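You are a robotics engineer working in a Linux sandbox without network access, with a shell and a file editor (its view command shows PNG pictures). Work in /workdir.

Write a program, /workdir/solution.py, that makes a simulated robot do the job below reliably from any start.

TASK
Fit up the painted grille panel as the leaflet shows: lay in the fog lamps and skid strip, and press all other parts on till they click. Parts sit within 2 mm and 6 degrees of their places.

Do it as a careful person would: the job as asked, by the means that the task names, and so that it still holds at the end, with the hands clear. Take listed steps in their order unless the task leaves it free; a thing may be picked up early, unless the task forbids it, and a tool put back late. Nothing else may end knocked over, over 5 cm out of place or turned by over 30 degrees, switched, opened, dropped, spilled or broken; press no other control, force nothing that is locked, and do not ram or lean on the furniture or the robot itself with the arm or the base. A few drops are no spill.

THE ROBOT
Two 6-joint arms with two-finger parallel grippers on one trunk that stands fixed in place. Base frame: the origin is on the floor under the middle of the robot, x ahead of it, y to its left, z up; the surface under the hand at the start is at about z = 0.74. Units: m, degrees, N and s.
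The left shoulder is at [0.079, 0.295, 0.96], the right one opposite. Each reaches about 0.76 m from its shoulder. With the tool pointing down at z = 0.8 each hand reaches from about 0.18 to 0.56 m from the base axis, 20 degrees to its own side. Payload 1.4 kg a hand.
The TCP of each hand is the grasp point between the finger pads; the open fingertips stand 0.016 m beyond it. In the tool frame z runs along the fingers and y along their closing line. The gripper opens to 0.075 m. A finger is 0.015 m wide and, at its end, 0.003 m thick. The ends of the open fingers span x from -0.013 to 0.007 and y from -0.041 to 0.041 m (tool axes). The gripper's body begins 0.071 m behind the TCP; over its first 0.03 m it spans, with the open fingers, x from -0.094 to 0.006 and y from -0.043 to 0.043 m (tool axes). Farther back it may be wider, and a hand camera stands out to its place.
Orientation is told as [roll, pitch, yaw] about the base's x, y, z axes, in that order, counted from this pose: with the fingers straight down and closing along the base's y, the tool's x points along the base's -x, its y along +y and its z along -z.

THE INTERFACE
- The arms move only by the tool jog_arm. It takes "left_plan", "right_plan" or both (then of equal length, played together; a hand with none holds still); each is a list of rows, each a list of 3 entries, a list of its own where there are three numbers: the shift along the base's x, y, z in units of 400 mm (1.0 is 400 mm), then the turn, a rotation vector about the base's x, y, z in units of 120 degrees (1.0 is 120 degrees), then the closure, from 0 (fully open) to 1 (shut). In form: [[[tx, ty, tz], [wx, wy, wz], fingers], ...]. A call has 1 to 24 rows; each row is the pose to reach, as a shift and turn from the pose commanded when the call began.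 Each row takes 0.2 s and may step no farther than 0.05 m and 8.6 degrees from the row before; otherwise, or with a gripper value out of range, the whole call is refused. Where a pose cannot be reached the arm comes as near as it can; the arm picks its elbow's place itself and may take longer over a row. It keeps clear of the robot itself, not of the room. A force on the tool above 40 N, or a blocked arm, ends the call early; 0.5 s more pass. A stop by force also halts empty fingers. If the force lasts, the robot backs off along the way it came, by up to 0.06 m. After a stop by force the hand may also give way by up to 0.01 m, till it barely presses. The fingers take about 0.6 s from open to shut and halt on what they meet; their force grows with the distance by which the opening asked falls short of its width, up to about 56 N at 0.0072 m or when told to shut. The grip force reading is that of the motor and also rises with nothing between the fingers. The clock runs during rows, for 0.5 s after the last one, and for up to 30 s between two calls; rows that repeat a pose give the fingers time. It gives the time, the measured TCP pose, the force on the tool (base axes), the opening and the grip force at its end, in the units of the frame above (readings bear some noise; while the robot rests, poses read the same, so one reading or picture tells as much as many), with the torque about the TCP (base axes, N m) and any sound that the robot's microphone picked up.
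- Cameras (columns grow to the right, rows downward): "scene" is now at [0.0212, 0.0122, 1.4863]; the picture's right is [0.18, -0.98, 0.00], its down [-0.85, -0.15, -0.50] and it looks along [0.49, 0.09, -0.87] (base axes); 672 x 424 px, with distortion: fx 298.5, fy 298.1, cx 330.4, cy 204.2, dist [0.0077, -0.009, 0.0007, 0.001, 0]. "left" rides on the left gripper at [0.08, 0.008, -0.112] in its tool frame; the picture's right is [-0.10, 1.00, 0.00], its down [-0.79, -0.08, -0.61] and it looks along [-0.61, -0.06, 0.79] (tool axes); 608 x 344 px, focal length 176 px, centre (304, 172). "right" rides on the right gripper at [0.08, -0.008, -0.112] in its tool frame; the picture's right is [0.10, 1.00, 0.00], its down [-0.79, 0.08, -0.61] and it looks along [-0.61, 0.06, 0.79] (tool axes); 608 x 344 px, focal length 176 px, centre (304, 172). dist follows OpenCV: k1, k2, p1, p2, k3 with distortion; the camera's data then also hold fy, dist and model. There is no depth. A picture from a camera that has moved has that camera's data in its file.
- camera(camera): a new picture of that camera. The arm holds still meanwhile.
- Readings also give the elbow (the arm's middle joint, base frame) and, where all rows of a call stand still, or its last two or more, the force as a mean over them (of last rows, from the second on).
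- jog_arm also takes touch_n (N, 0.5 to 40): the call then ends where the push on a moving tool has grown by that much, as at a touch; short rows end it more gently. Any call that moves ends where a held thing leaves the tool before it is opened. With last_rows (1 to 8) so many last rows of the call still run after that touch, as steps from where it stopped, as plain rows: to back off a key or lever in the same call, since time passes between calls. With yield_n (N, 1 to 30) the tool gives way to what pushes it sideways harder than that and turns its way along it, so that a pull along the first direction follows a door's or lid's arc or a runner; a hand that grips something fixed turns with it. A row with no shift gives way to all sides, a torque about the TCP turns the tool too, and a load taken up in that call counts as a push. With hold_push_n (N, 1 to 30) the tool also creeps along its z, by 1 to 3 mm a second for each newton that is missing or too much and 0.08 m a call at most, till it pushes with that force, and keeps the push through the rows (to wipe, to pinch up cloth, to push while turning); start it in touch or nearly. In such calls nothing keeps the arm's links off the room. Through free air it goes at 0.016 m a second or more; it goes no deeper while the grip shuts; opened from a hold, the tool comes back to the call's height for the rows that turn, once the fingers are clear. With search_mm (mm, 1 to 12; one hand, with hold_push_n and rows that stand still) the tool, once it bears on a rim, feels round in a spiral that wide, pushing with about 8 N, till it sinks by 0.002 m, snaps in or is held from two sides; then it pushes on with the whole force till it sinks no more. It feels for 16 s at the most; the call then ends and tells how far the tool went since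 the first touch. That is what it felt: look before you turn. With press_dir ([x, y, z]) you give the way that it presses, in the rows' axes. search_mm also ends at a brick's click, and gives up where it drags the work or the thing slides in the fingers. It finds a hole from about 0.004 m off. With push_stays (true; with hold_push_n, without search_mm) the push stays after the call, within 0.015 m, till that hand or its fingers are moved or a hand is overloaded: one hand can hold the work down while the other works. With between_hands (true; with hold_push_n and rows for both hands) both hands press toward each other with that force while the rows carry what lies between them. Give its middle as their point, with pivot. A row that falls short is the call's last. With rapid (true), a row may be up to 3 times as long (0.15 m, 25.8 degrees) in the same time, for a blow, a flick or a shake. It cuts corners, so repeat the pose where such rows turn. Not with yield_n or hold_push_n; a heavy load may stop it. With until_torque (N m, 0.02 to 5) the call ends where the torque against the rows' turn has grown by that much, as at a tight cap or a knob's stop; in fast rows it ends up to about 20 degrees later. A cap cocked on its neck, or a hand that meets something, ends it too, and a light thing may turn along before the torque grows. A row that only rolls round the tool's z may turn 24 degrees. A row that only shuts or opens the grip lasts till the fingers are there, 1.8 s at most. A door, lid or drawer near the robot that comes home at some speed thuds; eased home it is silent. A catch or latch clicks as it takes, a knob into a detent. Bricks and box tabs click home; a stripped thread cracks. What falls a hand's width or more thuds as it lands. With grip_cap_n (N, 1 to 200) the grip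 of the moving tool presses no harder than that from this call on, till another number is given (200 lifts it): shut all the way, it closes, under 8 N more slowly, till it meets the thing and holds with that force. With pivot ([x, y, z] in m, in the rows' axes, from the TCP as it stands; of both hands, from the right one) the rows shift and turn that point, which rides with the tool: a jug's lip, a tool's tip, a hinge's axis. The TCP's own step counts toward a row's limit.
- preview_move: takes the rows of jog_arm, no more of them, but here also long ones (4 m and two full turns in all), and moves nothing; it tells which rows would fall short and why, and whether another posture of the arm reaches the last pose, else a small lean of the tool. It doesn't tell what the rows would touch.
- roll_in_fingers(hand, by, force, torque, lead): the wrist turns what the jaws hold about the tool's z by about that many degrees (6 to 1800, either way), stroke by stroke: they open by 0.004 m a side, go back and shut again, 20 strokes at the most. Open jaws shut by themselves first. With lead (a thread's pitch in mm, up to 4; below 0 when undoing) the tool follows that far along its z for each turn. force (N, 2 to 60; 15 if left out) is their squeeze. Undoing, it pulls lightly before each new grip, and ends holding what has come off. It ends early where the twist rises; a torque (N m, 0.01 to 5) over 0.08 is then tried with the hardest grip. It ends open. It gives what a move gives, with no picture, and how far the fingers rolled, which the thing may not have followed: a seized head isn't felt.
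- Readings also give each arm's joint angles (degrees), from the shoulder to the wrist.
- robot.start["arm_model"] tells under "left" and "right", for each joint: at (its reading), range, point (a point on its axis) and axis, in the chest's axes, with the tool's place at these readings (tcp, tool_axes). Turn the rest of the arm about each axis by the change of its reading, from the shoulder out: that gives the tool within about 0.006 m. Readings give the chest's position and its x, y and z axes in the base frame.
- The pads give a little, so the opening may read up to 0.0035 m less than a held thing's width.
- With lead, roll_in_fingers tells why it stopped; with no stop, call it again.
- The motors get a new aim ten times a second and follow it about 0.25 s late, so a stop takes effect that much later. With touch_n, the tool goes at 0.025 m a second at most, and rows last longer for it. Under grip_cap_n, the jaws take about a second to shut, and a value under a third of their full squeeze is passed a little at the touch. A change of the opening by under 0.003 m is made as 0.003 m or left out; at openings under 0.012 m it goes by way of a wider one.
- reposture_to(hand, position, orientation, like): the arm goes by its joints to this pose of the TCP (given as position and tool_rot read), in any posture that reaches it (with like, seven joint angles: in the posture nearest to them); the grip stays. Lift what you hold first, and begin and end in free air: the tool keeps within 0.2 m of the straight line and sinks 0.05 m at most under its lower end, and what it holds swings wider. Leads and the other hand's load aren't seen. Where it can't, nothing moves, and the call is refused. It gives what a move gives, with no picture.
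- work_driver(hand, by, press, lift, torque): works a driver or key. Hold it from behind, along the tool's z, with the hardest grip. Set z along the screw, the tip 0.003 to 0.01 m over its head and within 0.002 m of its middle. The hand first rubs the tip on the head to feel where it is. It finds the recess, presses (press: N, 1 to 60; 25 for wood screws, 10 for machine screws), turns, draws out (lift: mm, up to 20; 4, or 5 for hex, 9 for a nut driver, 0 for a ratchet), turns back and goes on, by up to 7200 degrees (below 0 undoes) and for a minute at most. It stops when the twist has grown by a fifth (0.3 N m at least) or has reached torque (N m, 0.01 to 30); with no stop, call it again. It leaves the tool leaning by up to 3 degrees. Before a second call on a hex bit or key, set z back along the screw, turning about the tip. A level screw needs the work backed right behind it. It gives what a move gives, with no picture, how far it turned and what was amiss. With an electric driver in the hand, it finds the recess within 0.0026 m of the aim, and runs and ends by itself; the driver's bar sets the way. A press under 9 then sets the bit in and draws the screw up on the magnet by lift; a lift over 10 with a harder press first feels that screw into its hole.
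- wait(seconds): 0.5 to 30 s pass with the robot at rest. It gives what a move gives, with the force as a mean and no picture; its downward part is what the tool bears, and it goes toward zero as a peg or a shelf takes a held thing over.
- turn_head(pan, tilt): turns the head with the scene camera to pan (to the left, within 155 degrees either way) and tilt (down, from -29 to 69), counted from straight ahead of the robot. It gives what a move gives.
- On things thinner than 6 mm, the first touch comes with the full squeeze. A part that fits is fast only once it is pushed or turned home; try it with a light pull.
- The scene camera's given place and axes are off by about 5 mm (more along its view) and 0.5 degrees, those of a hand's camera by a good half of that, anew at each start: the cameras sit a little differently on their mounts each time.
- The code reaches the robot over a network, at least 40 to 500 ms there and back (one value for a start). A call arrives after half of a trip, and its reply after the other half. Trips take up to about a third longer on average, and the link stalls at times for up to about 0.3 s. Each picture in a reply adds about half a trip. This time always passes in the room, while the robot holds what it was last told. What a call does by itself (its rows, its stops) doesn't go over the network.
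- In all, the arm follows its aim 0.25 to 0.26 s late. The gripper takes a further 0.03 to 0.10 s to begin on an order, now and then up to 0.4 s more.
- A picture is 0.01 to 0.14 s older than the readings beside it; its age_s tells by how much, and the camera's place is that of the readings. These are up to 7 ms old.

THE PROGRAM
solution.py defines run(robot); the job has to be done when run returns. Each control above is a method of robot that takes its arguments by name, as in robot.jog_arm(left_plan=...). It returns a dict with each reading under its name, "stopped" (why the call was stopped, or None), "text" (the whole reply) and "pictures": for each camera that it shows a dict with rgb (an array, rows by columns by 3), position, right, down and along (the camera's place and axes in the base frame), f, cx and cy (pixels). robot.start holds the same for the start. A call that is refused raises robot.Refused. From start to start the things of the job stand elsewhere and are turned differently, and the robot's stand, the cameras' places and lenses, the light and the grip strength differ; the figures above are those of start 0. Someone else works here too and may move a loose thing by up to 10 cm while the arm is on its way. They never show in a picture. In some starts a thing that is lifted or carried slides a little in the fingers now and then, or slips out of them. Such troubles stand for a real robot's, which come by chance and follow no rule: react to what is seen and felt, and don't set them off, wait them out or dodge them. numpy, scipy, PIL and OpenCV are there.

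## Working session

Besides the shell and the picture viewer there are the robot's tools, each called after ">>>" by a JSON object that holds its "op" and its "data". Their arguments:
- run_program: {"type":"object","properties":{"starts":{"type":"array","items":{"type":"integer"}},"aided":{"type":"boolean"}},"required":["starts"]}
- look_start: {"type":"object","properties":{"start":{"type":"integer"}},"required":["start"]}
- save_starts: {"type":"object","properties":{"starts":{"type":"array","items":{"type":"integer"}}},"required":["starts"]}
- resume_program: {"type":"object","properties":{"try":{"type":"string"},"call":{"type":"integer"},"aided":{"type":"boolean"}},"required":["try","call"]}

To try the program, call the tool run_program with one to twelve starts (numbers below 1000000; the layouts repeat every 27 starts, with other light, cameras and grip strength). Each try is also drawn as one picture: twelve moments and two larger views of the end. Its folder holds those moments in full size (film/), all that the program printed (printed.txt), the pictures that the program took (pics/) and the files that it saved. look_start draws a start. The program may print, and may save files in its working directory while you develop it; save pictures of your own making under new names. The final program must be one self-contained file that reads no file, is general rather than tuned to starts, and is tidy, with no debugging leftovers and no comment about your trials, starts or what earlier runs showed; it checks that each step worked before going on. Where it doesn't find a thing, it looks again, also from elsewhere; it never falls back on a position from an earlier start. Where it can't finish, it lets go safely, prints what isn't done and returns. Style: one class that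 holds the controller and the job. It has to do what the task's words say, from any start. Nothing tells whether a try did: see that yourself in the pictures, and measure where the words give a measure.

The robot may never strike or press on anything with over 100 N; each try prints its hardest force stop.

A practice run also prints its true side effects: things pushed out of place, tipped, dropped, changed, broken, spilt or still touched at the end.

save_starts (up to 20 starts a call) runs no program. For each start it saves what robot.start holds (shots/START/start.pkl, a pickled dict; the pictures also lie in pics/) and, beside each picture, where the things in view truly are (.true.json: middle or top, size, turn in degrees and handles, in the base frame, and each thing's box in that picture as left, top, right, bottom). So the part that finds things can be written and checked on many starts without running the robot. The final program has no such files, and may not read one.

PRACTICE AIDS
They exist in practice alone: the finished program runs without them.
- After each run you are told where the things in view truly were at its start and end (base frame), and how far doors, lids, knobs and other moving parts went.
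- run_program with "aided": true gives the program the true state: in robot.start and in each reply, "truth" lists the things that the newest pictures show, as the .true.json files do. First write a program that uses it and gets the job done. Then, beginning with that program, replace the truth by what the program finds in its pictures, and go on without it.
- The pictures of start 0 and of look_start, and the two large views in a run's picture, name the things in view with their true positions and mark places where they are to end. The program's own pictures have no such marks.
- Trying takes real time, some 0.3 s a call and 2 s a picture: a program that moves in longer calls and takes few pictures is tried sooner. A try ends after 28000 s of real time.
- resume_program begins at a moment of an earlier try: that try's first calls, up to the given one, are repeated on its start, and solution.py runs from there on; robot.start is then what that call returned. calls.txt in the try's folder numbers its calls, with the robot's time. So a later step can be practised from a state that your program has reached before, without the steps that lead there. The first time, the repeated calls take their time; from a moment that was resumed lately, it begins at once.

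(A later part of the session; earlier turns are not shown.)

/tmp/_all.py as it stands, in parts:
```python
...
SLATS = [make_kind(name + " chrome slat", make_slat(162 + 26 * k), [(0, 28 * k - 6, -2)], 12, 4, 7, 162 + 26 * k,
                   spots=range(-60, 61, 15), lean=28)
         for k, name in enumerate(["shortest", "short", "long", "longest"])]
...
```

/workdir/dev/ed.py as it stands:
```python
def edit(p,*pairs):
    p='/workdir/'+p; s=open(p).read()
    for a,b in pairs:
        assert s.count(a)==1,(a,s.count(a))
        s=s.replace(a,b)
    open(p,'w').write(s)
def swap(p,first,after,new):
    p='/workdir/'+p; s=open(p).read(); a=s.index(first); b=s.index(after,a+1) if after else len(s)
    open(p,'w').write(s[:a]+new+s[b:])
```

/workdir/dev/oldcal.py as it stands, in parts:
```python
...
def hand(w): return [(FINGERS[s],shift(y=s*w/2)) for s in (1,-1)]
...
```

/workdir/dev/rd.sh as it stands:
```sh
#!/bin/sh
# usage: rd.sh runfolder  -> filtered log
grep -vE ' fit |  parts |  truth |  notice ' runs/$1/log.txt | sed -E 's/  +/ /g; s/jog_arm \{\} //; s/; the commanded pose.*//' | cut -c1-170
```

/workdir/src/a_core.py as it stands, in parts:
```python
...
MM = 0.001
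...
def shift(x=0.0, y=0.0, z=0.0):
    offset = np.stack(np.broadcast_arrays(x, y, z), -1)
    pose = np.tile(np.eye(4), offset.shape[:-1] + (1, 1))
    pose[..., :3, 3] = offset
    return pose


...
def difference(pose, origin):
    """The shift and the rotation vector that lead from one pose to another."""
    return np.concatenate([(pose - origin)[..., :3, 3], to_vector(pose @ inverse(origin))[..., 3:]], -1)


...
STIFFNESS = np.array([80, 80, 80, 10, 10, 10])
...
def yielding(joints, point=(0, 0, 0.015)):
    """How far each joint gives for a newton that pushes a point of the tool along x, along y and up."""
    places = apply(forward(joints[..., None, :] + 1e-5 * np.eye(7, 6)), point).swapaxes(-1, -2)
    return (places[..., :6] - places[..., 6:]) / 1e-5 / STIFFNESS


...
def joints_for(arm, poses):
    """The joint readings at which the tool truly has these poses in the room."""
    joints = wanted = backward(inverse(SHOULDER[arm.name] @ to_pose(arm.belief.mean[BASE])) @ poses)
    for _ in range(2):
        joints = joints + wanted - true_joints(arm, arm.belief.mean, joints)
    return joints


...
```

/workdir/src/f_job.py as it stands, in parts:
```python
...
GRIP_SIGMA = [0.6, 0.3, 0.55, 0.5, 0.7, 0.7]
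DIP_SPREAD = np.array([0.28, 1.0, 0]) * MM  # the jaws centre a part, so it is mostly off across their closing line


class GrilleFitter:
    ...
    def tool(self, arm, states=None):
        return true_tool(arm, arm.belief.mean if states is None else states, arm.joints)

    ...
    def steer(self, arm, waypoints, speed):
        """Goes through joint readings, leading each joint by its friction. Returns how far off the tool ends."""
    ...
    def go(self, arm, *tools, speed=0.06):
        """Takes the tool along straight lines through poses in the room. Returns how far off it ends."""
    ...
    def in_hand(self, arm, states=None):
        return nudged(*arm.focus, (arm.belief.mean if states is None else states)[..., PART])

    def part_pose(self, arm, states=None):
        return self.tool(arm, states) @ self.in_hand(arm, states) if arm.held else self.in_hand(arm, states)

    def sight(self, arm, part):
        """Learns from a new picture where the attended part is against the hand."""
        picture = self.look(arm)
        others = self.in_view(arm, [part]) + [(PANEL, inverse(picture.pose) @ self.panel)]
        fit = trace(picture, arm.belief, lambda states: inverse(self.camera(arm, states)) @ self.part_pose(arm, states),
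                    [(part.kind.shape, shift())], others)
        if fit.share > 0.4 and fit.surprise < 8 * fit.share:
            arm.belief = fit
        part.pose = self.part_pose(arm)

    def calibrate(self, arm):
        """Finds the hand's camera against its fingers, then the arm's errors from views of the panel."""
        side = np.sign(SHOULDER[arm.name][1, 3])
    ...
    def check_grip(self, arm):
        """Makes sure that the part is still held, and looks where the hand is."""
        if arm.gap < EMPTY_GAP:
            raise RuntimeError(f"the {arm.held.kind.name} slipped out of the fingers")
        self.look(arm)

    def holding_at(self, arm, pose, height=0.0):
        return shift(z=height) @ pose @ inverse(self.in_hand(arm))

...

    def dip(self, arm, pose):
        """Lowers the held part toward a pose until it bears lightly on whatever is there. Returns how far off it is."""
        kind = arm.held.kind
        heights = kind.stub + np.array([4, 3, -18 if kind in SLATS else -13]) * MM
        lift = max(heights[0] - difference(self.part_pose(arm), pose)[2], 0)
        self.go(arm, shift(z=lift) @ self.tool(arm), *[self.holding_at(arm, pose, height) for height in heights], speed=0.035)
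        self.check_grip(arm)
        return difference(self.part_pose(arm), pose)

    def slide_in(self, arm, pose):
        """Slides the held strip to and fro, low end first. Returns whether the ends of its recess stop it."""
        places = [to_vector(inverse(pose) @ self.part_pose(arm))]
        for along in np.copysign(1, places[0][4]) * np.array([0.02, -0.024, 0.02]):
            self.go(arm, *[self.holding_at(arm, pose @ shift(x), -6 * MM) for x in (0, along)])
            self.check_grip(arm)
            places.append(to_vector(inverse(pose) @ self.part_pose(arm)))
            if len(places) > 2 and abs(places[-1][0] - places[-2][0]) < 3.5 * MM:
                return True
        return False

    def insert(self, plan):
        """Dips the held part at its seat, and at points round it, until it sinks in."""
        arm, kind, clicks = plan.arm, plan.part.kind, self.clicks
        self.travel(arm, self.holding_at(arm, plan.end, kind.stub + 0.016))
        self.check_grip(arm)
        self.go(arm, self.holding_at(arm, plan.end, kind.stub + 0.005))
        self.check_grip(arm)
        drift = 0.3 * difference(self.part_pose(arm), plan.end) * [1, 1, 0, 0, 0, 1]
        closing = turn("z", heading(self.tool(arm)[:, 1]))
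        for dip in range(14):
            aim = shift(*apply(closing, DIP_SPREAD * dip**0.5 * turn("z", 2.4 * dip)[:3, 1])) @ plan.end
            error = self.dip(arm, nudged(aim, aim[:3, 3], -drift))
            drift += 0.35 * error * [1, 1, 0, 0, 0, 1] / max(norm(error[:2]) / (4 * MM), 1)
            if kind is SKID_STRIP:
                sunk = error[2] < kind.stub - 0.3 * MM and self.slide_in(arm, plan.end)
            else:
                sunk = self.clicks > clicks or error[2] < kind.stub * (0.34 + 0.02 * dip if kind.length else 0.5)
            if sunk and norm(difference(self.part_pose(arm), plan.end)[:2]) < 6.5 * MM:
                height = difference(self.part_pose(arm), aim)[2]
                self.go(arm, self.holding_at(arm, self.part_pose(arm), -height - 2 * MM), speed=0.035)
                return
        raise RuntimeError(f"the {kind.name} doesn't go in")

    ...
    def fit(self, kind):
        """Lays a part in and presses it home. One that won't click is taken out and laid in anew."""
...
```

```bash
cd /workdir; cat src/b_shapes.py; cat src/e_finding.py
```

```text
# Shapes are unions of convex solids of one colour each, given in millimetres.

WOOD, BLACK, BLUE, GREY, WHITE, CHROME = range(6)
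PALETTE = np.array([[200, 150, 80], [25, 25, 28], [75, 145, 190], [145, 145, 148], [225, 225, 225], [140, 140, 140.0]])


def prism(outline, low, high):
    return np.array([(x, y, z) for x, y in outline for z in (low, high)], float)


def oblong(length, width, x=0.0, y=0.0, corner=0.0):
    angles = (np.arange(4)[:, None] + np.linspace(0, 1, 4 if corner else 1)) * np.pi / 2
    centres = np.array([[1, 1], [-1, 1], [-1, -1], [1, -1]]) * [length / 2 - corner, width / 2 - corner] + [x, y]
    return (centres[:, None] + corner * np.stack([np.cos(angles), np.sin(angles)], -1)).reshape(-1, 2)


def circle(diameter, x=0.0, y=0.0):
    angles = np.arange(24) * 15 * DEG
    return 0.5035 * diameter * np.stack([np.cos(angles), np.sin(angles)], -1) + [x, y]


def opening(outline, level=0.0):
    """A hole, as the dark patch that it makes in a face."""
    return prism(outline, level, level + 0.05), BLACK


def make_shape(traced, plain=()):
    """Face planes of all solids, and sample points along the edges of those that are traced in pictures."""
    planes, samples, corners = [], [], []
    for index, (points, colour) in enumerate([*traced, *plain]):
        hull = ConvexHull(np.asarray(points) * MM)
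        planes.append(np.unique(hull.equations.round(7), axis=0))
        corners.append(hull.points[hull.vertices])
        for face, side in np.argwhere(hull.neighbors > np.arange(len(hull.neighbors))[:, None]):
            normals = hull.equations[[face, hull.neighbors[face, side]], :3]
            first, last = hull.points[np.delete(hull.simplices[face], side)]
            if index < len(traced) and normals[0] @ normals[1] < 0.9999 and norm(last - first) > 0.3 * MM:
                count = int(np.ceil(norm(last - first) / (3 * MM)))
                step = (last - first) / count
                samples += [[*(first + (k + 0.5) * step), *step, *normals.ravel(), colour] for k in range(count)]
    samples, points = np.reshape(samples, (-1, 13)), np.vstack(corners)
    centre = (points.min(0) + points.max(0)) / 2
    return SimpleNamespace(planes=np.vstack(planes), starts=np.cumsum([0] + [len(p) for p in planes[:-1]]),
                           colours=np.array([colour for _, colour in [*traced, *plain]]), solids=corners,
                           corners=points, centre=centre, radius=norm(points - centre).max(),
                           points=samples[:, :3], steps=samples[:, 3:6], faces=samples[:, 6:12].reshape(-1, 2, 3),
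                           paint=samples[:, 12].astype(int))


def make_finger(sections, side):
    """Each section: z, back x, front x, inner y and outer y, counted from the gripping face."""
    rings = [[(back, side * inner, z), (front, side * inner, z), (front, side * outer, z), (back, side * (inner + 1), z)]
             for z, back, front, inner, outer in sections]
    pieces = [(a + b, BLACK) for a, b in zip(rings, rings[1:])]
    return make_shape(pieces[:-1], pieces[-1:])


FINGER_SECTIONS = [(16.9, -5, 5.9, 0.15, 2.7), (5, -15.9, 6.3, 0.15, 4.5), (-10.8, -29.9, 6.5, 1, 7.2),
                   (-46.3, -58.9, 6.3, 2.6, 22.3), (-66, -72, 6.3, 3, 30)]
FINGERS = {side: make_finger(FINGER_SECTIONS, side) for side in (1, -1)}
PALM = make_shape([], [(prism(oblong(104, 104, -42), -170, -62), BLACK)])

PANEL_OUTLINE = [(-206, -105), (206, -105), (240, -20), (240, 97), (232, 105), (-232, 105), (-240, 97), (-240, -20)]
PANEL_HOLES = [[(-83.9, -21.85), (83.9, -21.85), (137.3, 93.3), (-137.3, 93.3)], oblong(300.8, 24.8, 0, -82),
               circle(48.4, -186, 6), circle(48.4, 186, 6), oblong(62.2, 10, -188, 72), oblong(62.2, 10, 188, 72),
               circle(17.3, -124, -30), circle(17.3, 124, -30), oblong(36.3, 16.4, -60, -44),
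               oblong(20.2, 16.4, 0, -44), circle(22.4, 60, -44)]
RIM_LEVEL = -0.7  # the rounded rims show a little below the panel's top
PANEL = make_shape([opening(hole, RIM_LEVEL) for hole in PANEL_HOLES],
                   [(prism(PANEL_OUTLINE, -34, RIM_LEVEL), BLUE)] + [(prism(oblong(length, width, x, 110), -34, top), GREY)
                    for x in (-175, 175) for length, width, top in ((50, 20, -22), (32, 20, 3), (10, 10, 9))])


def round_solid(*levels):
    """A turned body from (diameter, height) pairs."""
    return np.array([(x, y, z) for diameter, z in levels for x, y in circle(diameter)])


def make_ring():
    points = round_solid((57, 0), (57, 17.5), (43, 17.5), (43, 14), (48.5, 0)).reshape(5, -1, 3)
    return make_shape([(points[:, [k - 1, k]].reshape(-1, 3), BLACK) for k in range(points.shape[1])])


def make_slat(length):
    return make_shape([(np.vstack([prism(oblong(length, 11), 12, 12.5), prism(oblong(length - 3, 8), 13, 14)]), CHROME)],
                      [(prism(oblong(length - 0.1, 10.9), 0, 12), WOOD)])


def make_plug(stub, sunk, head, height):
    """A painted cap on a stub. Its wall mirrors what is round it."""
    return make_shape([(prism(circle(stub), 0, sunk), BLACK), (round_solid((head - 1, height - 1.8), (head - 4, height)), BLUE)],
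                      [(prism(circle(head - 1.1), sunk, height - 1.8), WOOD)])


def make_kind(name, shape, seats, width, sunk, stub, length=0, clicks=True, spots=(0,), tilts=(0,), lean=0):
    """A kind of part. Its origin is the middle of its underside, and x runs along it.

    seats: the places of its origin on the panel; width: across the jaws; sunk: how much of it the fingers must
    leave free; stub: how far it goes in; length: none for round parts; spots: where along x it may be pressed;
    tilts: the ways it may lie on the table; lean: how far it may lean about x as it goes in.
    """
    return SimpleNamespace(name=name, shape=shape, seats=[shift(*np.multiply(seat, MM)) for seat in seats],
                           width=width * MM, sunk=sunk * MM, stub=stub * MM, length=length * MM,
                           clicks=clicks, spots=np.multiply(spots, MM), tilts=np.multiply(tilts, DEG),
                           height=shape.corners[:, 2].max(), leans=turn("x", np.arange(-lean, lean + 1, 4) * DEG),
                           turns=turn("z", np.arange(0, 360, 180 if length else 15) * DEG))


RIVET_PLACES = (-120, -40, 40, 120)
SLATS = [make_kind(name + " chrome slat", make_slat(162 + 26 * k), [(0, 28 * k - 6, -2)], 12, 4, 7, 162 + 26 * k,
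                   spots=range(-60, 61, 15), lean=28)
         for k, name in enumerate(["shortest", "short", "long", "longest"])]
FOG_LAMP = make_kind("fog lamp", make_shape(
    [(prism(circle(48), 0, 27), BLACK)], [(prism(circle(42), 27, 27.5), CHROME), (round_solid((31, 28), (24, 36)), WHITE)]),
    [(-186, 6, -16), (186, 6, -16)], 48, 16, 16, clicks=False)
LAMP_RING = make_kind("lamp ring", make_ring(), [(-186, 6, 0), (186, 6, 0)], 57, 3, 12)
RUNNING_LAMP = make_kind("running lamp", make_shape(
    [(prism(oblong(61, 9), 0, 8), BLACK), (prism(oblong(72, 16, corner=4), 7.5, 16), BLACK),
     (prism(oblong(68, 12, corner=3), 16, 19), WHITE)]), [(-188, 72, -8), (188, 72, -8)], 16, 8, 8, 72)
SENSOR = make_kind("parking sensor", make_plug(16.4, 12, 21.6, 21), [(-124, -30, -12), (124, -30, -12)], 22, 12, 12)
TOWING_COVER = make_kind("towing eye cover", make_plug(21.4, 8, 30.6, 17), [(60, -44, -8)], 31, 8, 8)
FRONT_CAMERA = make_kind("front camera", make_shape(
    [(prism(oblong(19.6, 15.4), 0, 11), BLACK), (prism(oblong(26, 22, corner=2), 11, 21.2), GREY)],
    [(round_solid((13, 21), (13, 24), (4, 27)), CHROME)]), [(0, -44, -11)], 22, 11, 11, 26, tilts=(90, 73.5))
RADAR_COVER = make_kind("radar cover", make_shape(
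    [(prism(oblong(35.4, 15.4), 0, 8), BLACK),
     (np.vstack([prism(oblong(45.6, 23.4, corner=3), 8.5, 15), prism(oblong(40, 18), 8, 17)]), BLACK)],
    [(prism(oblong(38, 16), 17, 17.05), CHROME)]), [(-60, -44, -8)], 24, 8, 8, 46)
SKID_STRIP = make_kind("skid strip", make_shape(
    [(prism(oblong(300, 24), 0, 12), GREY)] + [opening(circle(7.5, x), 12) for x in RIVET_PLACES]),
    [(0, -82, -3)], 24, 3, 3, 300, clicks=False)
RIVET = make_kind("push rivet", make_shape(
    [(round_solid((4.6, 0), (6.3, 1), (6.3, 20)), BLACK), (round_solid((15.7, 19.3), (15.7, 25.3), (12.5, 27), (7, 28)), BLACK)]),
    [(x, -82, -10.5) for x in RIVET_PLACES], 16, 19, 19.5, tilts=(75,))
LEAFLET = [*SLATS[::-1], FOG_LAMP, LAMP_RING, RUNNING_LAMP, SENSOR, TOWING_COVER, FRONT_CAMERA, RADAR_COVER,
           SKID_STRIP, RIVET]
BLOCK = make_kind("block", make_shape([opening(circle(7.5, x, y), 22) for x in (-22, 22) for y in (-22, 22)],
                                      [(prism(oblong(90, 90), 0, 22), WOOD)]), [], 90, 0, 0, 90)


# Finding things. A picture is laid out on the map, and shapes are matched against what differs from the table.

SMALLEST_PATCH = 80 * MM**2 / MAP_CELL**2
UNSEEN_EVIDENCE = np.float32(-0.05)


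def patches_of(mask):
    """The cells of each connected patch that is large enough to matter."""
    _, labels, sizes, _ = cv2.connectedComponentsWithStats(np.uint8(mask))
    return [np.argwhere(labels == label) for label in range(1, len(sizes)) if sizes[label, 4] > SMALLEST_PATCH]


def mask_of(cells):
    mask = np.zeros(MAP_SIZE, bool)
    mask[tuple(cells.T)] = True
    return mask


def hull_of(patches):
    hull = np.zeros(MAP_SIZE, np.uint8)
    if patches:
        cv2.fillConvexPoly(hull, cv2.convexHull(np.int32(np.vstack(patches)[:, ::-1])), 1)
    return hull > 0


def lay_out(picture, bodies):
    """How much each cell of the map speaks for each colour (1) or for bare table (-1), where the table is in sight."""
    points = apply(inverse(picture.pose), MAP_POINTS)
    pixels = project(picture, points)
    flat = (np.indices(picture.rgb.shape[1::-1]).T[::2, ::2] - picture.middle) / picture.focal
    rays = unit(np.dstack([flat, np.ones(flat.shape[:2])]))
    hidden = np.isfinite(cast(moved(inverse(picture.pose), bodies), rays.reshape(-1, 3))[0]).reshape(rays.shape[:2])
    steep = norm(points) < 1.8 * (picture.pose[2, 3] - TABLE_Z)
    seen = steep & in_frame(picture, pixels) & ~grown(sample(np.float32(hidden), pixels / 2) > 0.3, 3 * MM)
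    view = sample(picture.rgb, pixels)
    light = view.mean(-1)
    warmth = (view[..., 0] - view[..., 2]) / (view[..., 0] + view[..., 2] + 20)
    wood = ~grown(~seen | (warmth < 0.2) | (light < 60), 7 * MM)
    stretches = patches_of(wood)
    table = hull_of([cells for cells in stretches if len(cells) > 0.06 * max(map(len, stretches))])
    scanned, seen = seen, seen & table
    if wood.any():
        light, warmth = light / np.median(light[wood]), warmth / np.median(warmth[wood])
    present = np.clip(np.maximum((0.55 - warmth) / 0.2, (0.62 - 0.25 * warmth - light) / 0.12), -1, 1)
    blue, dark, pale = np.clip([-4 * warmth - 0.4, (0.7 - light) / 0.3, (light - 0.7) / 0.3], 0, 1)
    fits = [np.full(MAP_SIZE, 0.3), 1.5 * dark - 0.5 - 0.5 * blue, 1.3 * np.maximum(blue, 0.7 * pale) - 0.3,
            1 - 0.8 * dark - blue, 2 * pale - 1 - blue, 0.9 - blue]
    evidence = np.float32([np.where(present > 0, present * fit, present) for fit in fits])
    evidence[BLACK] = np.maximum(evidence[BLACK], np.clip((0.56 - light) / 0.2, -1, 0.4) - blue)
    evidence[CHROME] = np.maximum(evidence[CHROME], cv2.dilate(evidence[CHROME], np.ones((3, 3))) - 0.6)
    return SimpleNamespace(evidence=np.where(seen, evidence, UNSEEN_EVIDENCE), seen=seen, scanned=scanned, table=table,
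                           present=~grown(~grown(seen & (present > 0), 2 * MM), 2 * MM), light=light,
                           picture=picture, eye=picture.pose[:3, 3])


def score_of(match):
    return match.score


def match_shape(view, evidence, cells, kind, tilt, yaw):
    """The best place among some cells for a part that lies in this way, with how well it explains them."""
    pose = lying(kind, *MAP_POINTS[tuple((cells.min(0) + cells.max(0)) // 2)][:2], yaw, tilt)
    solids = [apply(pose, solid) - view.eye for solid in kind.shape.solids]
    shadows = [(view.eye[:2] + s[:, :2] * (TABLE_Z - view.eye[2]) / s[:, 2:] - MAP_CORNER) / MAP_CELL for s in solids]
    corner = np.floor(np.vstack(shadows).min(0)).astype(int)
    template = np.full(np.int32(np.vstack(shadows).max(0) - corner + 2), 255, np.uint8)
    for index in np.argsort([-norm(solid.mean(0)) for solid in solids]):
        corners = shadows[index] - corner - 0.5 * unit(shadows[index] - shadows[index].mean(0))
        cv2.fillConvexPoly(template, cv2.convexHull(np.int32(16 * corners[:, ::-1])), int(kind.shape.colours[index]), shift=4)
    extent = np.ptp(cells, axis=0)
    play = np.minimum(np.maximum(extent, template.shape - extent) // 2, 80) + 8
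    window = np.ix_(*(np.arange(corner[k] - play[k], corner[k] + play[k] + template.shape[k]) % MAP_SIZE[k] for k in (0, 1)))
    scores = sum(cv2.matchTemplate(evidence[colour][window], np.float32(template == colour), cv2.TM_CCORR)
                 for colour in set(kind.shape.colours))
    offset = np.unravel_index(scores.argmax(), scores.shape) - play
    covered = (np.argwhere(template < 255) + corner + offset) % MAP_SIZE
    seen = view.seen[tuple(covered.T)]
    return SimpleNamespace(kind=kind, tilt=tilt, yaw=yaw, pose=shift(*offset * MAP_CELL) @ pose, covered=covered,
                           score=scores.max(), quality=scores.max() / ((seen & (template[template < 255] != WOOD)).sum() + 10))


def outline_shown(picture, match):
    """How well a picture bears out the outline of a match."""
    fit = trace(picture, new_belief([2 * MM, 2 * MM, MM, 0, 0, 6 * DEG]),
                lambda states: inverse(picture.pose) @ nudged(match.pose, middle(match), states), [(match.kind.shape, shift())], [])
    return fit.share * fit.length


def match_patch(view, cells, kinds):
    """For each kind of part, its best match with a patch of cells or some of it; the best of these comes first."""
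    evidence = np.where(view.seen & ~grown(mask_of(cells), 4 * MM), np.float32(-1), view.evidence)
    evidence[WOOD] = np.maximum(evidence[WOOD], 0)
    angles = np.arange(0, 180, 0.5) * DEG
    across = np.column_stack([-np.sin(angles), np.cos(angles)]) @ cells.T
    direction = angles[np.argmax([np.square(np.convolve(np.bincount(np.int32(4 * (row - row.min()))), np.ones(12))).sum()
                                  for row in across])]
    matches = []
    for kind in [kind for kind in kinds if kind.width * max(kind.width, kind.length) < 6 * len(cells) * MAP_CELL**2]:
        ways = []
        for tilt in kind.tilts:
            yaws = np.arange(0, 360, 20) if tilt else np.arange(0, 180, 15) if 0 < kind.length < 0.1 else [0]
            rough = max((match_shape(view, evidence, cells, kind, tilt, direction + yaw * DEG) for yaw in yaws), key=score_of)
            yaws = rough.yaw + np.arange(-4, 5) * 0.8 * MM / kind.shape.radius
            ways.append(max((match_shape(view, evidence, cells, kind, tilt, yaw) for yaw in yaws), key=score_of))
        ways = [way for way in ways if way.quality > 0.5] or ways[:1]
        matches.append(max(ways, key=lambda way: len(ways) > 1 and outline_shown(view.picture, way)))
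    return sorted(matches, key=score_of, reverse=True)


def set_aside_bulky(view):
    """The cells that bulky things take up. They count as unseen from here on; what only borders on them doesn't."""
    bulky = np.zeros(MAP_SIZE, bool)
    for cells in patches_of(view.present):
        area, sides = len(cells) * MAP_CELL**2, np.multiply(cv2.minAreaRect(np.int32(cells))[1], MAP_CELL)
        if area > min(max(0.006, 0.6 * sides.prod(), 0.045 * sides.max()), 0.03):
            core = ~grown(~mask_of(cells), 0.03)
            body = mask_of(cells) & grown(core, 0.043 if core.any() else np.inf)
            # A smaller patch may be just the label of a carton that has the colour of the table.
            bulky |= cv2.dilate(np.uint8(body), np.ones((15, 75) if area < 0.02 else (1, 1))) > 0
            view.seen &= ~body
    view.present &= ~bulky
    view.evidence[:, ~view.seen] = UNSEEN_EVIDENCE
    return bulky


def find_things(view, kinds):
    """The sightings on the table, each a list of what it may be."""
    sightings, solid = [], ~grown(view.evidence[WOOD] <= 0, 2.5 * MM)
    bridged = view.present | grown(view.present, 0.025) & ~view.seen
    patches = [cells[view.present[tuple(cells.T)]] for cells in patches_of(bridged)]
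    while patches:
        cells = patches.pop()
        likely = len(cells) > SMALLEST_PATCH and solid[tuple(cells.T)].any() and within_reach(MAP_POINTS[tuple(cells.T)]).any()
        matches = match_patch(view, cells, kinds) if likely else []
        if matches and matches[0].quality > 0.3:
            best = matches[0]
            taken = grown(hull_of([best.covered]), 4 * MM)
            rest = mask_of(cells) & ~taken
            if len(cells) - rest.sum() > 0.8 * SMALLEST_PATCH:
                round_it = grown(taken, 3 * MM) & ~taken
                whole = view.seen[taken | grown(mask_of(cells), 4 * MM) & grown(taken, 0.025)].mean() > 0.985
                merit = best.quality - view.evidence[:, round_it][1:].max(0).mean()
                for match in matches:
                    match.whole, match.eye, match.worth = whole, view.eye, merit - 0.35 + 3 * (match.score / best.score - 1)
                sightings.append(matches)
                patches += patches_of(rest)
    return sightings


def identify(sightings, kinds):
    """The parts that the sightings most likely are, given that each entry of kinds is there once."""
    worths = [[max([0] + [match.worth for match in matches if match.kind is kind]) for kind in kinds] for matches in sightings]
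    pairs = zip(*linear_sum_assignment(np.reshape(worths, (len(sightings), len(kinds))), maximize=True))
    return [match for row, column in pairs for match in sightings[row]
            if match.kind is kinds[column] and match.worth == worths[row][column]]


def without(things, unwanted):
    return [thing for thing in things if not any(thing is other for other in unwanted)]


def others_than(sightings, parts):
    return [matches for matches in sightings if len(without(matches, parts)) == len(matches)]


def of_kind(parts, kind):
    return [part for part in parts if part.kind is kind]


def bodies_of(parts):
    return [(part.kind.shape, part.pose) for part in parts]


def middle(part):
    return apply(part.pose, part.kind.shape.centre)


def overlap(part, other):
    """Whether two sightings are of the same thing."""
    first, second = (apply(p.pose, p.kind.shape.centre + np.outer(np.linspace(-0.3, 0.3, 15), [p.kind.length, 0, 0]))
                     for p in (part, other))
    return norm(first[:, None, :2] - second[:, :2]).min() < 0.008 + 0.3 * (part.kind.width + other.kind.width)


def merge_sightings(known, found, view):
    """What is known after a new view. Of two sightings of a thing, the fuller or else the closer one counts."""
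    def rank(match):
        return match.whole, match.eye[2] < 1.3 if match.whole else match.score

    found = [new for new in found if not any(overlap(new[0], old[0]) and rank(old[0]) > rank(new[0]) for old in known)]
    return found + [old for old in known if not any(overlap(new[0], old[0]) for new in found)
                    and not view.seen[map_cells(apply(old[0].pose, 1.3 * old[0].kind.shape.points))].all()]


def find_block(view):
    """The wooden block, which shows only by its four holes, as a list of bodies."""
    grain = cv2.blur(np.abs(view.light - cv2.blur(view.light, (21, 21))), (21, 21))
    spots = cv2.morphologyEx(view.light, cv2.MORPH_BLACKHAT, np.ones((9, 9))) - 4 * grain
    spots = cv2.dilate(spots * view.seen, np.ones((3, 3)))
    matches = []
    for yaw in np.arange(0, 90, 3) * DEG:
        holes = np.zeros((49, 49), np.uint8)
        holes[tuple(np.int32(24.5 + 32 * MM / MAP_CELL * turn("z", yaw + np.arange(45, 360, 90) * DEG)[:, :2, 0].T))] = 1
        _, score, _, (column, row) = cv2.minMaxLoc(cv2.erode(spots, holes))
        matches.append((score, yaw, row, column))
    score, yaw, row, column = max(matches)
    top = MAP_POINTS[row, column] + (view.eye - MAP_POINTS[row, column]) * BLOCK.height / (view.eye[2] - TABLE_Z)
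    return [(BLOCK.shape, lying(BLOCK, *top[:2], yaw, 0.0))] if score > 0.02 else []
```

```bash
cd /workdir; cat dev/e21.py; cat dev/hooks.py; cat dev/full.py; cat dev/build.sh; cat dev/rs.sh
```

```text
CAP=3400
def trial(j,arm,pose,N,r,over):
    kind=arm.held.kind
    heights=kind.stub+np.array([4,3,-over])*MM
    lift=max(heights[0]-difference(j.part_pose(arm),pose)[2],0)
    j.go(arm,shift(z=lift)@j.tool(arm),*[j.holding_at(arm,pose,h) for h in heights],speed=0.035)
    land=difference(j.part_pose(arm),j.END)
    if N:
        rim=joints_for(arm,j.holding_at(arm,pose,kind.stub-2*MM)); k=np.arange(22)
        R=r*np.interp(k,[0,17,19,21],[0.4,1,1,0]); F=N*np.column_stack([R*np.cos(k),R*np.sin(k),-np.ones(22)]); F[-2:,2]=-4; F[0]*=.5
        j.steer(arm,rim+(F if r else F[-3:])@yielding(rim,j.in_hand(arm)[:3,3]),0.2)
    j.look(arm)
    return land,difference(j.part_pose(arm),j.END)
def body(j):
    ins=j.insert; done=[]; rng=np.random.default_rng(1)
    def insert(plan):
        arm,kind=plan.arm,plan.part.kind; nm=SHORT[kind.name]
        if done.count(nm)<dict(s3=1,s1=1,fog=0,ring=1,run=2,sens=1,tow=1,cam=1,radar=1,rivet=1).get(nm,0):
            done.append(nm); j.END=plan.end; clicks=j.clicks
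            j.travel(arm,j.holding_at(arm,plan.end,kind.stub+0.016)); j.look(arm)
            for t in range(32):
                N,r,over=[(0,0,13),(3,0,3),(3,.55,3),(1.2,1.1,3)][t%4]
                a=rng.uniform(0,7); d=[0,1.5,3,4.5][t//4%4]*MM
                land,e=trial(j,arm,shift(d*np.cos(a),d*np.sin(a))@plan.end,N,r,over)
                log('TRIAL',nm,'ABCD'[t%4],'%.1f %.1f %.1f %.1f %.1f %.1f %.1f %.1f %.1f'%(d/MM,*land[:3]/MM,*e[:3]/MM,kind.stub/MM,arm.force[2]))
                if j.clicks>clicks: return
            j.rise(arm,.025)
        return ins(plan)
    j.insert=insert
    j.run()


# ---- dev hooks ----
import pickle as _pk, time as _time, re as _re, traceback as _tb
np.set_printoptions(precision=1,suppress=True,linewidth=220)
_LOG=open('log.txt','w'); _REC=[]; _S=SimpleNamespace(n=0,clock=0,pic=None,fits=[],truth={},calls=0,t0=_time.time())
U=np.array([MM,MM,MM,DEG,DEG,DEG]); KINDS={k.name:k for k in LEAFLET}
def log(*a): print('%4d %6.1f'%(_S.calls,_S.clock),*a,file=_LOG,flush=True)
def rpy(T): return Rotation.from_matrix((T@FINGERS_DOWN)[:3,:3]).as_euler('xyz',degrees=True).round().astype(int)
def _things(r):
    t=r.get('truth') or []
    return t['things'] if isinstance(t,dict) else t
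class Tap:
    def __init__(s,r): s.r=r; s.start=r.start; _S.truth=_things(r.start)
    def __getattr__(s,name):
        f=getattr(s.r,name)
        if name=='Refused': return f
        def g(**kw):
            if _time.time()-_S.t0>CAP: raise TimeoutError('cap')
            r=f(**kw); _S.calls+=1; _S.clock=r.get('clock',_S.clock); _S.last=r
            if name=='camera':
                _S.n+=1; _S.truth=_things(r); d=r['pictures'][kw['camera']]
                cv2.imwrite('i%03d.jpg'%_S.n,np.asarray(d['rgb'])[...,::-1],[cv2.IMWRITE_JPEG_QUALITY,97,cv2.IMWRITE_JPEG_SAMPLING_FACTOR,cv2.IMWRITE_JPEG_SAMPLING_FACTOR_444])
                _REC.append(dict(what='pic',n=_S.n,cam=kw['camera'],data={k:v for k,v in d.items() if k!='rgb'},truth=_S.truth,call=_S.calls))
            else:
                extra=[l for l in r['text'].split('\n') if l.strip() and 'joints allow' not in l and not _re.match(r'(left_|right_|chest|head|clock|truth|stops so far)',l)]
                opts={k:v for k,v in kw.items() if 'plan' not in k and k!='press_dir'}; h='left' if 'left_plan' in kw else 'right'
                if extra or r.get('stopped'): log('   ',name,opts,'F',r.get(h+'_wrist_force'),'w',r.get(h+'_gripper_width'),r.get('stopped') or '',' | '.join(extra)[:400])
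            return r
        return g
_trace=trace
def _name(shape):
    return next((k.name for k in LEAFLET+[BLOCK] if k.shape is shape),'panel' if shape is PANEL else 'palm' if shape is PALM else 'f1' if shape is FINGERS[1] else 'f-1' if shape is FINGERS[-1] else '?')
def trace(picture,belief,place,bodies,others):
    f=_trace(picture,belief,place,bodies,others)
    _REC.append(dict(what='fit',n=_S.n,name=_name(bodies[0][0]),T0=place(belief.mean),T=place(f.mean),bodies=[(_name(s),p) for s,p in bodies],others=[(_name(s),p) for s,p in others],share=f.share,length=f.length,surprise=f.surprise))
    log('      #%d fit %s share %.2f len %d surprise %.1f'%(_S.n,_REC[-1]['name'],f.share,f.length,f.surprise))
    return f
def dump(): _pk.dump(_REC,open('rec.pkl','wb'))
def truth_parts(T):
    return [SimpleNamespace(kind=KINDS[t['name']],tilt=KINDS[t['name']].tilts[0],fitted=False,pose=lying(KINDS[t['name']],*t['centre'][:2],t['yaw']*DEG,KINDS[t['name']].tilts[0])) for t in T if t['name'] in KINDS]
def true_part(j,kind,c):
    L=[t for t in _S.truth if t['name']==kind.name]
    return min(L,key=lambda t:norm(t['centre']-c)) if L else None
def true_of(j,part,pose):
    c=apply(pose,part.kind.shape.centre); t=true_part(j,part.kind,c)
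    if t is None or norm(t['centre']-c)>.15: return ''
    return 'true-ref %s yaw %d tilt %d'%((t['centre']-c)*1e3,t['yaw'],t['tilt'])
SHORT={k.name:n for k,n in zip(LEAFLET,['s4','s3','s2','s1','fog','ring','run','sens','tow','cam','radar','strip','rivet'])}
def brief(parts): return ' '.join('%s%s(%.2f,%.2f)%s%.1f'%(SHORT[p.kind.name],'/%d'%round(p.tilt/DEG) if p.tilt!=p.kind.tilts[0] else '',*middle(p)[:2],'w' if p.whole else 'p',p.worth) for p in parts)
def ang(T): return 'L%.0f/%.0f'%(np.arccos(min(-T[2,2],1))/DEG,np.arcsin(T[2,1])/DEG)
def wrap(j,name,before=None,after=None):
    f=getattr(j,name)
    def g(*a,**k):
        if before: before(*a,**k)
        r=f(*a,**k)
        if after: after(r,*a,**k)
        return r
    setattr(j,name,g)
_print=print
def print(*a,**k):
    if 'file' in k: _print(*a,**k)
    else: log('PRINT',*a)
def instrument(j):
    S=_S; S.plan=None
    def state(): return dict(panel=j.panel,parts=[(p.kind.name,p.pose,f,p.tilt) for f,L in ((True,j.fitted),(False,j.loose)) for p in L])
    def sv(r):
        cnt={SHORT[k.name]:len(of_kind(j.loose+j.fitted,k))-len(k.seats) for k in LEAFLET}
        log('SURVEY #%d'%S.n,{k:v for k,v in cnt.items() if v},'extra',len(j.sightings)-len(j.loose),'block',len(j.blocks)); log('  parts',brief(j.loose))
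        log('  truth',' '.join('%s(%.3f,%.3f,%.3f)t%d'%(SHORT.get(t['name']),*t['centre'],t['tilt']) for t in S.truth))
    wrap(j,'survey',after=sv)
    def nt(v,pic,hiding=()):
        log('  notice #%d'%S.n,brief([p for p in j.loose if p.eye is v.eye]),'| extra',brief([m[0] for m in others_than(j.sightings,j.loose) if m[0].eye is v.eye]))
        _REC.append(dict(what='notice',n=S.n,pose=pic.pose,hiding=[(_name(s),p) for s,p in hiding],**state()))
    wrap(j,'notice',after=nt)
    def pl(p,*a,**k):
        S.plan=p; log('PLAN',SHORT[p.part.kind.name],p.arm.name,'cost %.0f'%p.cost,'at',p.part.pose[:2,3]*1e3,rpy(p.part.pose@p.approach),'->',rpy(p.end@p.grip),'w%.0f'%(p.width/MM),'seat' if p.seat is not None else 'STOP %s'%(p.end[:2,3]*1e3),'#%d'%S.n,true_of(j,p.part,p.part.pose))
    wrap(j,'single_out',after=pl)
    wrap(j,'sight',after=lambda r,arm,p:arm.held or log('  sight #%d'%S.n,to_vector(shift(*-PAD)@inverse(j.tool(arm))@p.pose@S.plan.approach@shift(*PAD))/U,true_of(j,p,p.pose)))
    wrap(j,'pick',after=lambda r,p:log(' picked #%d gap %.1f'%(S.n,p.arm.gap/MM),'grip',to_vector(shift(*-PAD)@j.in_hand(p.arm)@p.grip@shift(*PAD))/U,true_of(j,p.part,p.arm.taken_from)))
    wrap(j,'check_grip',after=lambda r,arm,*a:log('  #%d at'%S.n,to_vector(inverse(S.plan.end)@j.part_pose(arm))/U,'Fz %.0f'%arm.force[2],true_of(j,arm.held,S.plan.end)))
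    _steer=j.steer
    def stw(arm,w,sp):
        q0=arm.joints.copy(); c0=backward(inverse(SHOULDER[arm.name])@arm.command); r=_steer(arm,w,sp)
        _REC.append(dict(what='steer',arm=arm.name,call=S.calls,n=S.n,q0=q0,c0=c0,w=np.float32(w),c=backward(inverse(SHOULDER[arm.name])@arm.command),q=arm.joints.copy(),F=arm.force,held=bool(arm.held),by=[f.name for f in _tb.extract_stack()[-5:-1]])); return r
    j.steer=stw
    _jog=j.jog; S.F=[]
    def jg(arm,*a): _jog(arm,*a); S.F.append(round(float(norm(arm.force))))
    j.jog=jg
    wrap(j,'press',before=lambda arm:S.F.clear(),after=lambda r,arm:log('  press',SHORT[j.fitted[-1].kind.name],arm.name,ang(j.tool(arm)),S.F,'NOCLICK' if j.click_due() else 'ok'))
    wrap(j,'insert',after=lambda r,p:(log(' inserted',SHORT[p.part.kind.name]),dump()))
    wrap(j,'touch_down',after=lambda r,arm,t:setattr(S,'tz',(lowest(j.tool(arm),fingertips(arm.gap))-TABLE_Z)/MM))
    wrap(j,'feel_table',after=lambda r,arm,t:log('  felt %.1f'%S.tz,r))
    wrap(j,'take_back',after=lambda r,p:log('TAKEBACK gap %.1f'%(p.arm.gap/MM)))
    wrap(j,'look_for',before=lambda k:log('LOOKROUND',k.name))
def run(robot):
    j=GrilleFitter(Tap(robot)); instrument(j)
    try: body(j)
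    except TimeoutError: log('CAP')
    except Exception: log(_tb.format_exc()); _print(_tb.format_exc()[-500:])
    log('END fitted %d clicks %d fails %d real %.0f cpu %.0f'%(len(j.fitted),j.clicks,len(j.failures),_time.time()-_S.t0,_time.process_time())); dump()
CAP=2400
def body(j): j.run(); j.take_picture('scene')
#!/bin/sh
# usage: build.sh [experiment.py]  (no argument: the final program)
cd /workdir; if [ -n "$1" ]; then cat src/[a-y]_*.py dev/hooks.py "$@" > solution.py; else cat src/[a-z]_*.py > solution.py; fi; python3 -m py_compile solution.py && wc -l solution.py
#!/bin/sh
# usage: rs.sh runfolder -> only troubles, with the plan they belong to
/workdir/dev/rd.sh $1 | sed -E 's/Trouble: //; s/stopped in row [0-9]+ \((left|right) hand\): //; s/the (left|right) arm was held up //; s/\(the readings.*//' | awk '/PLAN/{p=$0; sub(/^ *[0-9]+ [0-9.]+ PLAN /,"",p); sub(/ true-ref.*/,"",p)} /picked|inserted| press |LOOKROUND|SURVEY| sight /{s=$3" "$4} /PLAN/{s="plan"} /#[0-9]+ at /{s="at "$3} /PRINT/{sub(/PRINT /,""); print $0" <"s"> "p; p=""} /LOOKROUND|END|Error|pop|thud/{print}' | cut -c1-210
```

```bash
cd /workdir; sed -n '/^STIFFNESS/,+1p;/^FRICTION/,+0p;/^def yielding/,/^$/p;/^def joints_for/,/^$/p;/^def loosen/,/^$/p' src/a_core.py; sed -n '/^def trace/,/^$/p' src/c_vision.py; ls; ls tries | tail -20
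```

```text
FRICTION = np.array([0.17, 0.33, 0.26, 0.15, 0.19, 0.16]) * DEG
STIFFNESS = np.array([80, 80, 80, 10, 10, 10])

def yielding(joints, point=(0, 0, 0.015)):
    """How far each joint gives for a newton that pushes a point of the tool along x, along y and up."""
    places = apply(forward(joints[..., None, :] + 1e-5 * np.eye(7, 6)), point).swapaxes(-1, -2)
    return (places[..., :6] - places[..., 6:]) / 1e-5 / STIFFNESS

def joints_for(arm, poses):
    """The joint readings at which the tool truly has these poses in the room."""
    joints = wanted = backward(inverse(SHOULDER[arm.name] @ to_pose(arm.belief.mean[BASE])) @ poses)
    for _ in range(2):
        joints = joints + wanted - true_joints(arm, arm.belief.mean, joints)
    return joints

def loosen(belief, block, sigma, keep=0.0):
    """Keeps only a share of what is known about a block of the state and adds new doubt."""
    belief.mean[block] *= keep
    belief.cov[block] *= keep
    belief.cov[:, block] *= keep
    belief.cov[block, block] += np.diag(np.square(sigma))

def trace(picture, belief, place, bodies, others):
    """Fits the outline of bodies to a picture.

__pycache__
dev
old
pics
runs
shots
solution.py
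src
src_017
src_018
src_019
start0
vls: cannot access 'tries': No such file or directory
```

```bash
cd /workdir; cat src/c_vision.py | sed -n '1,150p'; ls runs | tail -16
```

```text
# Pictures. A body is a shape with its pose.

SCENE_SIGMA = [4 * MM, 4 * MM, 8 * MM, 0.4 * DEG, 0.4 * DEG, 0.4 * DEG]


def read_picture(data):
    pose = shift(*data["position"])
    left, _, right = np.linalg.svd(np.array([data["right"], data["down"], data["along"]], float).T)
    pose[:3, :3] = left @ right
    return SimpleNamespace(rgb=np.asarray(data["rgb"], np.float32), pose=pose,
                           focal=np.array([data["f"], data.get("fy", data["f"])], float),
                           middle=np.array([data["cx"], data["cy"]]) - 0.5,
                           lens=np.array(data.get("dist", np.zeros(5)), float))


def project(picture, points):
    """Pixels of points in the camera's frame."""
    flat = points[..., :2] / np.maximum(points[..., 2:], MM)
    if picture.lens.any():
        k1, k2, p1, p2, k3 = picture.lens
        square = np.minimum((flat**2).sum(-1, keepdims=True), 3)
        flat = flat * (1 + square * (k1 + square * (k2 + square * k3)) + 2 * flat @ [[p2], [p1]]) + square * [p2, p1]
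    return flat * picture.focal + picture.middle


def in_frame(picture, pixels, margin=3):
    return ((pixels > margin) & (pixels < np.array(picture.rgb.shape[1::-1]) - 1 - margin)).all(-1)


def sample(image, pixels):
    """Values of an image at a two-dimensional array of pixels."""
    return cv2.remap(image, pixels.astype(np.float32), None, cv2.INTER_LINEAR, borderMode=cv2.BORDER_REPLICATE)


def unit(vectors):
    return vectors / (norm(vectors)[..., None] + 1e-12)


def moved(pose, bodies):
    return [(shape, pose @ own) for shape, own in bodies]


def cast(bodies, rays):
    """Distance and colour of what unit rays from the origin meet first."""
    distance, colour = np.full(len(rays), np.inf), np.full(len(rays), WOOD)
    for shape, pose in bodies:
        near = np.flatnonzero(norm(np.cross(rays, apply(pose, shape.centre))) < shape.radius)
        if len(near):
            normals = shape.planes[:, :3] @ pose[:3, :3].T
            slope = rays[near] @ normals.T + 1e-12
            reach = (normals @ pose[:3, 3] - shape.planes[:, 3]) / slope
            enter = np.maximum.reduceat(np.where(slope < 0, reach, 0), shape.starts, 1)
            enter[enter >= np.minimum.reduceat(np.where(slope > 0, reach, np.inf), shape.starts, 1)] = np.inf
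            nearer = enter.min(1) < distance[near]
            distance[near[nearer]] = enter.min(1)[nearer]
            colour[near[nearer]] = shape.colours[enter.argmin(1)[nearer]]
    return distance, colour


def outline(picture, bodies, others):
    """Points on the visible outlines of bodies in the camera's frame, with the colour step across each."""
    found = []
    for shape, pose in bodies:
        facing = (shape.faces * (inverse(pose)[:3, 3] - shape.points)[:, None]).sum(-1)
        rim = facing[:, 0] * facing[:, 1] < 0
        found.append(np.column_stack([apply(pose, shape.points[rim]), shape.steps[rim] @ pose[:3, :3].T,
                                      shape.faces[rim].sum(1) @ pose[:3, :3].T, shape.paint[rim]]))
    found = np.vstack(found)
    found = found[(found[:, 2] > 0.02) & in_frame(picture, project(picture, found[:, :3]))]
    points, steps, paint = found[:, :3], found[:, 3:6], found[:, 9].astype(int)
    outward = unit(np.cross(points, steps))
    outward *= np.sign((outward * found[:, 6:9]).sum(1))[:, None]
    along = project(picture, points + steps / 2) - project(picture, points - steps / 2)
    across = unit(along[:, ::-1] * [1, -1])
    scale = ((project(picture, points + 1e-5 * outward) - project(picture, points)) * across).sum(1) / 1e-5
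    rays = unit(points + np.array([-2, 0.02, 1.5])[:, None, None] * outward / (np.abs(scale)[:, None] + 1e-6))
    distance, colour = (a.reshape(3, -1) for a in cast(bodies + others, rays.reshape(-1, 3)))
    seen = (distance > norm(points) - [[0.02], [0.0005], [0.02]]).all(0) & (colour[1:] != paint).all(0)
    return SimpleNamespace(points=points[seen], across=(across * np.sign(scale)[:, None])[seen],
                           contrast=unit(PALETTE[colour[2]] - PALETTE[paint])[seen],
                           weight=np.minimum(norm(along) / 3, 1)[seen])


def search(picture, belief, place, edges):
    """The state, among those the belief allows, that lays the outline best on the picture."""
    root = root_of(belief)
    every = slice(None, None, 1 + len(edges.points) // 250)
    points, across, contrast, weight = edges.points[every], edges.across[every], edges.contrast[every], edges.weight[every]
    pixels = project(picture, apply(place(np.vstack([belief.mean, belief.mean + 0.01 * root.T])), points))
    ways, sizes, _ = np.linalg.svd((pixels[1:] - pixels[0]).reshape(len(root), -1) / 0.01, full_matrices=False)
    spread = norm(sizes) / np.sqrt(len(points))
    basis = (root @ ways[:, :6]).T
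    random = np.random.default_rng(0)
    trials = np.vstack([np.zeros(6), random.normal(size=(1500, 6)) * random.uniform(0.5, 1.6, (1500, 1))])
    best, scatter = trials[:1], 1.0
    while scatter * spread > 0.6:
        reach = np.clip(0.4 * scatter * spread, 1, 6)
        image = cv2.GaussianBlur(picture.rgb, (0, 0), 0.6 * reach)
        pixels = project(picture, apply(place(belief.mean + trials @ basis), points))
        step = ((sample(image, pixels + reach * across) - sample(image, pixels - reach * across)) * contrast).sum(-1)
        score = 60 * np.tanh(step / 50) @ weight / weight.sum() - 0.5 * (trials**2).sum(1)
        best = trials[np.argsort(-score)[:20]]
        scatter *= 0.7
        jitter = random.normal(size=(500, 6)) * np.minimum(0.4 * scatter * sizes[0] / (sizes[:6] + 1e-9), 0.5 * scatter**0.5)
        trials = np.vstack([best, np.repeat(best, 25, 0) + jitter])
    return belief.mean + best[0] @ basis


def trace(picture, belief, place, bodies, others):
    """Fits the outline of bodies to a picture.

    place(states) gives the pose of the bodies' common frame in the camera's; others, in the camera's frame, may
    hide them. Returns the new belief, with the share and the length of the outline that was found.
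    """
    def edges_at(state):
        pose = place(state)
        edges = outline(picture, moved(pose, bodies), others)
        edges.points = apply(inverse(pose), edges.points)
        return edges

    def misfit(states):
        return ((project(picture, apply(place(states), edges.points)) - targets) * edges.across).sum(-1)

    unseen = SimpleNamespace(mean=belief.mean, cov=belief.cov, surprise=0.0, share=0.0, length=0.0)
    edges = edges_at(belief.mean)
    if edges.weight.sum() < 4 or len(edges.points) < 6:
        return unseen
    state = search(picture, belief, place, edges)
    image = cv2.GaussianBlur(picture.rgb, (0, 0), 0.7)
    for reach in (3, 2, 1.5):
        edges = edges_at(state)
        if edges.weight.sum() < 4:
            return unseen
        pixels = project(picture, apply(place(state), edges.points))
        offsets = np.arange(-reach - 1, reach + 1.1, 0.5)
        profile = (sample(image, pixels + offsets[:, None, None] * edges.across) * edges.contrast).sum(-1)
        slope = profile[2:] - profile[:-2]
        peaks = np.where((slope[1:-1] >= slope[2:]) & (slope[1:-1] > slope[:-2]), slope[1:-1], 0)
        index, column = (peaks / (1 + (offsets[2:-2, None] / reach) ** 2)).argmax(0), np.arange(len(pixels))
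        before, peak, after = (slope[index + k, column] for k in range(3))
        fine = np.clip(0.25 * (after - before) / np.maximum(2 * peak - before - after, 1e-6), -0.25, 0.25)
        targets = pixels + (offsets[index + 2] + fine)[:, None] * edges.across
        weight = edges.weight * np.clip((peaks[index, column] - 4) / 8, 1e-6, 1)
        sigma = 0.3 * np.sqrt((1 + weight.sum() / 60) / weight)
        fit = adjust(belief, misfit, sigma, state, outlier=0.6 * reach, shared=0.2)
        state = fit.mean
    fit.length = weight @ (np.abs(misfit(state)) < 1)
    fit.share = fit.length / edges.weight.sum()
019_start49
020_start54
020_start57
020_start58
020_start62
020_start63
020_start65
020_start66
020_start68
020_start70
020_start76
020_start78
020_start80
021_start58
021_start62
021_start68
```

```bash
cd /workdir; rm -rf src_021; cp -r src src_021; cat > /tmp/e.py <<'EOF'
exec(open('/workdir/dev/ed.py').read())
swap('src/f_job.py','    def dip(self','    def slide_in(self','''    def dip(self, arm, pose):
        """Sets the held part down at a pose, stirs it round under a light push and bears down. Returns how far off it is."""
        kind = arm.held.kind
        heights = kind.stub + np.array([4, 3, -2]) * MM
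        lift = max(heights[0] - difference(self.part_pose(arm), pose)[2], 0)
        self.go(arm, shift(z=lift) @ self.tool(arm), *self.holding_at(arm, pose, heights), speed=0.035)
        rim = joints_for(arm, self.holding_at(arm, pose, heights[-1]))
        give = yielding(rim, self.in_hand(arm)[:3, 3])
        push = max((16 if kind in SLATS else 11) * MM / (give[2] ** 2 @ STIFFNESS), 4)
        self.steer(arm, rim + np.vstack([STIR_FORCES, np.linspace(STIR_FORCES[-1], [0, 0, -push], 3)]) @ give, 0.2)
        self.check_grip(arm)
        return difference(self.part_pose(arm), pose)

''')
edit('src/f_job.py',
('DIP_SPREAD = np.array([0.28, 1.0, 0]) * MM  # the jaws centre a part, so it is mostly off across their closing line\n',
 '''DIP_SPREAD = np.array([0.5, 1.6, 0]) * MM  # the jaws centre a part, so it is mostly off across their closing line
STIR_FORCES = np.array([(sideways * np.cos(angle), sideways * np.sin(angle), -3)
                        for angle, sideways in enumerate([0, *np.linspace(0.7, 1.7, 19), 0.8, 0])])
'''),
('drift += 0.35 * error','drift += 0.2 * error'),
('''        """Learns from a new picture where the attended part is against the hand."""''',
 '''        """Learns from a new picture where the attended part is against the hand. Returns whether it may be there."""'''),
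('''        part.pose = self.part_pose(arm)

    def calibrate''','''        part.pose = self.part_pose(arm)
        return fit.share > 0.35 or fit.length <= 10 * fit.share

    def calibrate'''),
)
EOF
python3 /tmp/e.py; sed -n 150,156p src/c_vision.py; sed -n '/^def shift/,/^$/p' src/a_core.py; for s in 57 63 76 80; do echo == $s; dev/rs.sh runs/020_start$s | head -12; done
```

```text
    fit.share = fit.length / edges.weight.sum()
    return fit


def top_view(picture, image, xs, ys, z):
    """An image of the picture, laid out on a level grid with x along its rows."""
    grid = np.stack(np.broadcast_arrays(xs[:, None], ys[None], z), -1)
def shift(x=0.0, y=0.0, z=0.0):
    offset = np.stack(np.broadcast_arrays(x, y, z), -1)
    pose = np.tile(np.eye(4), offset.shape[:-1] + (1, 1))
    pose[..., :3, 3] = offset
    return pose

== 57
== 63
== 76
== 80grep: runs/runs/020_start57/log.txt: No such file or directory
grep: runs/runs/020_start63/log.txt: No such file or directory
grep: runs/runs/020_start76/log.txt: No such file or directory
grep: runs/runs/020_start80/log.txt: No such file or directory
```

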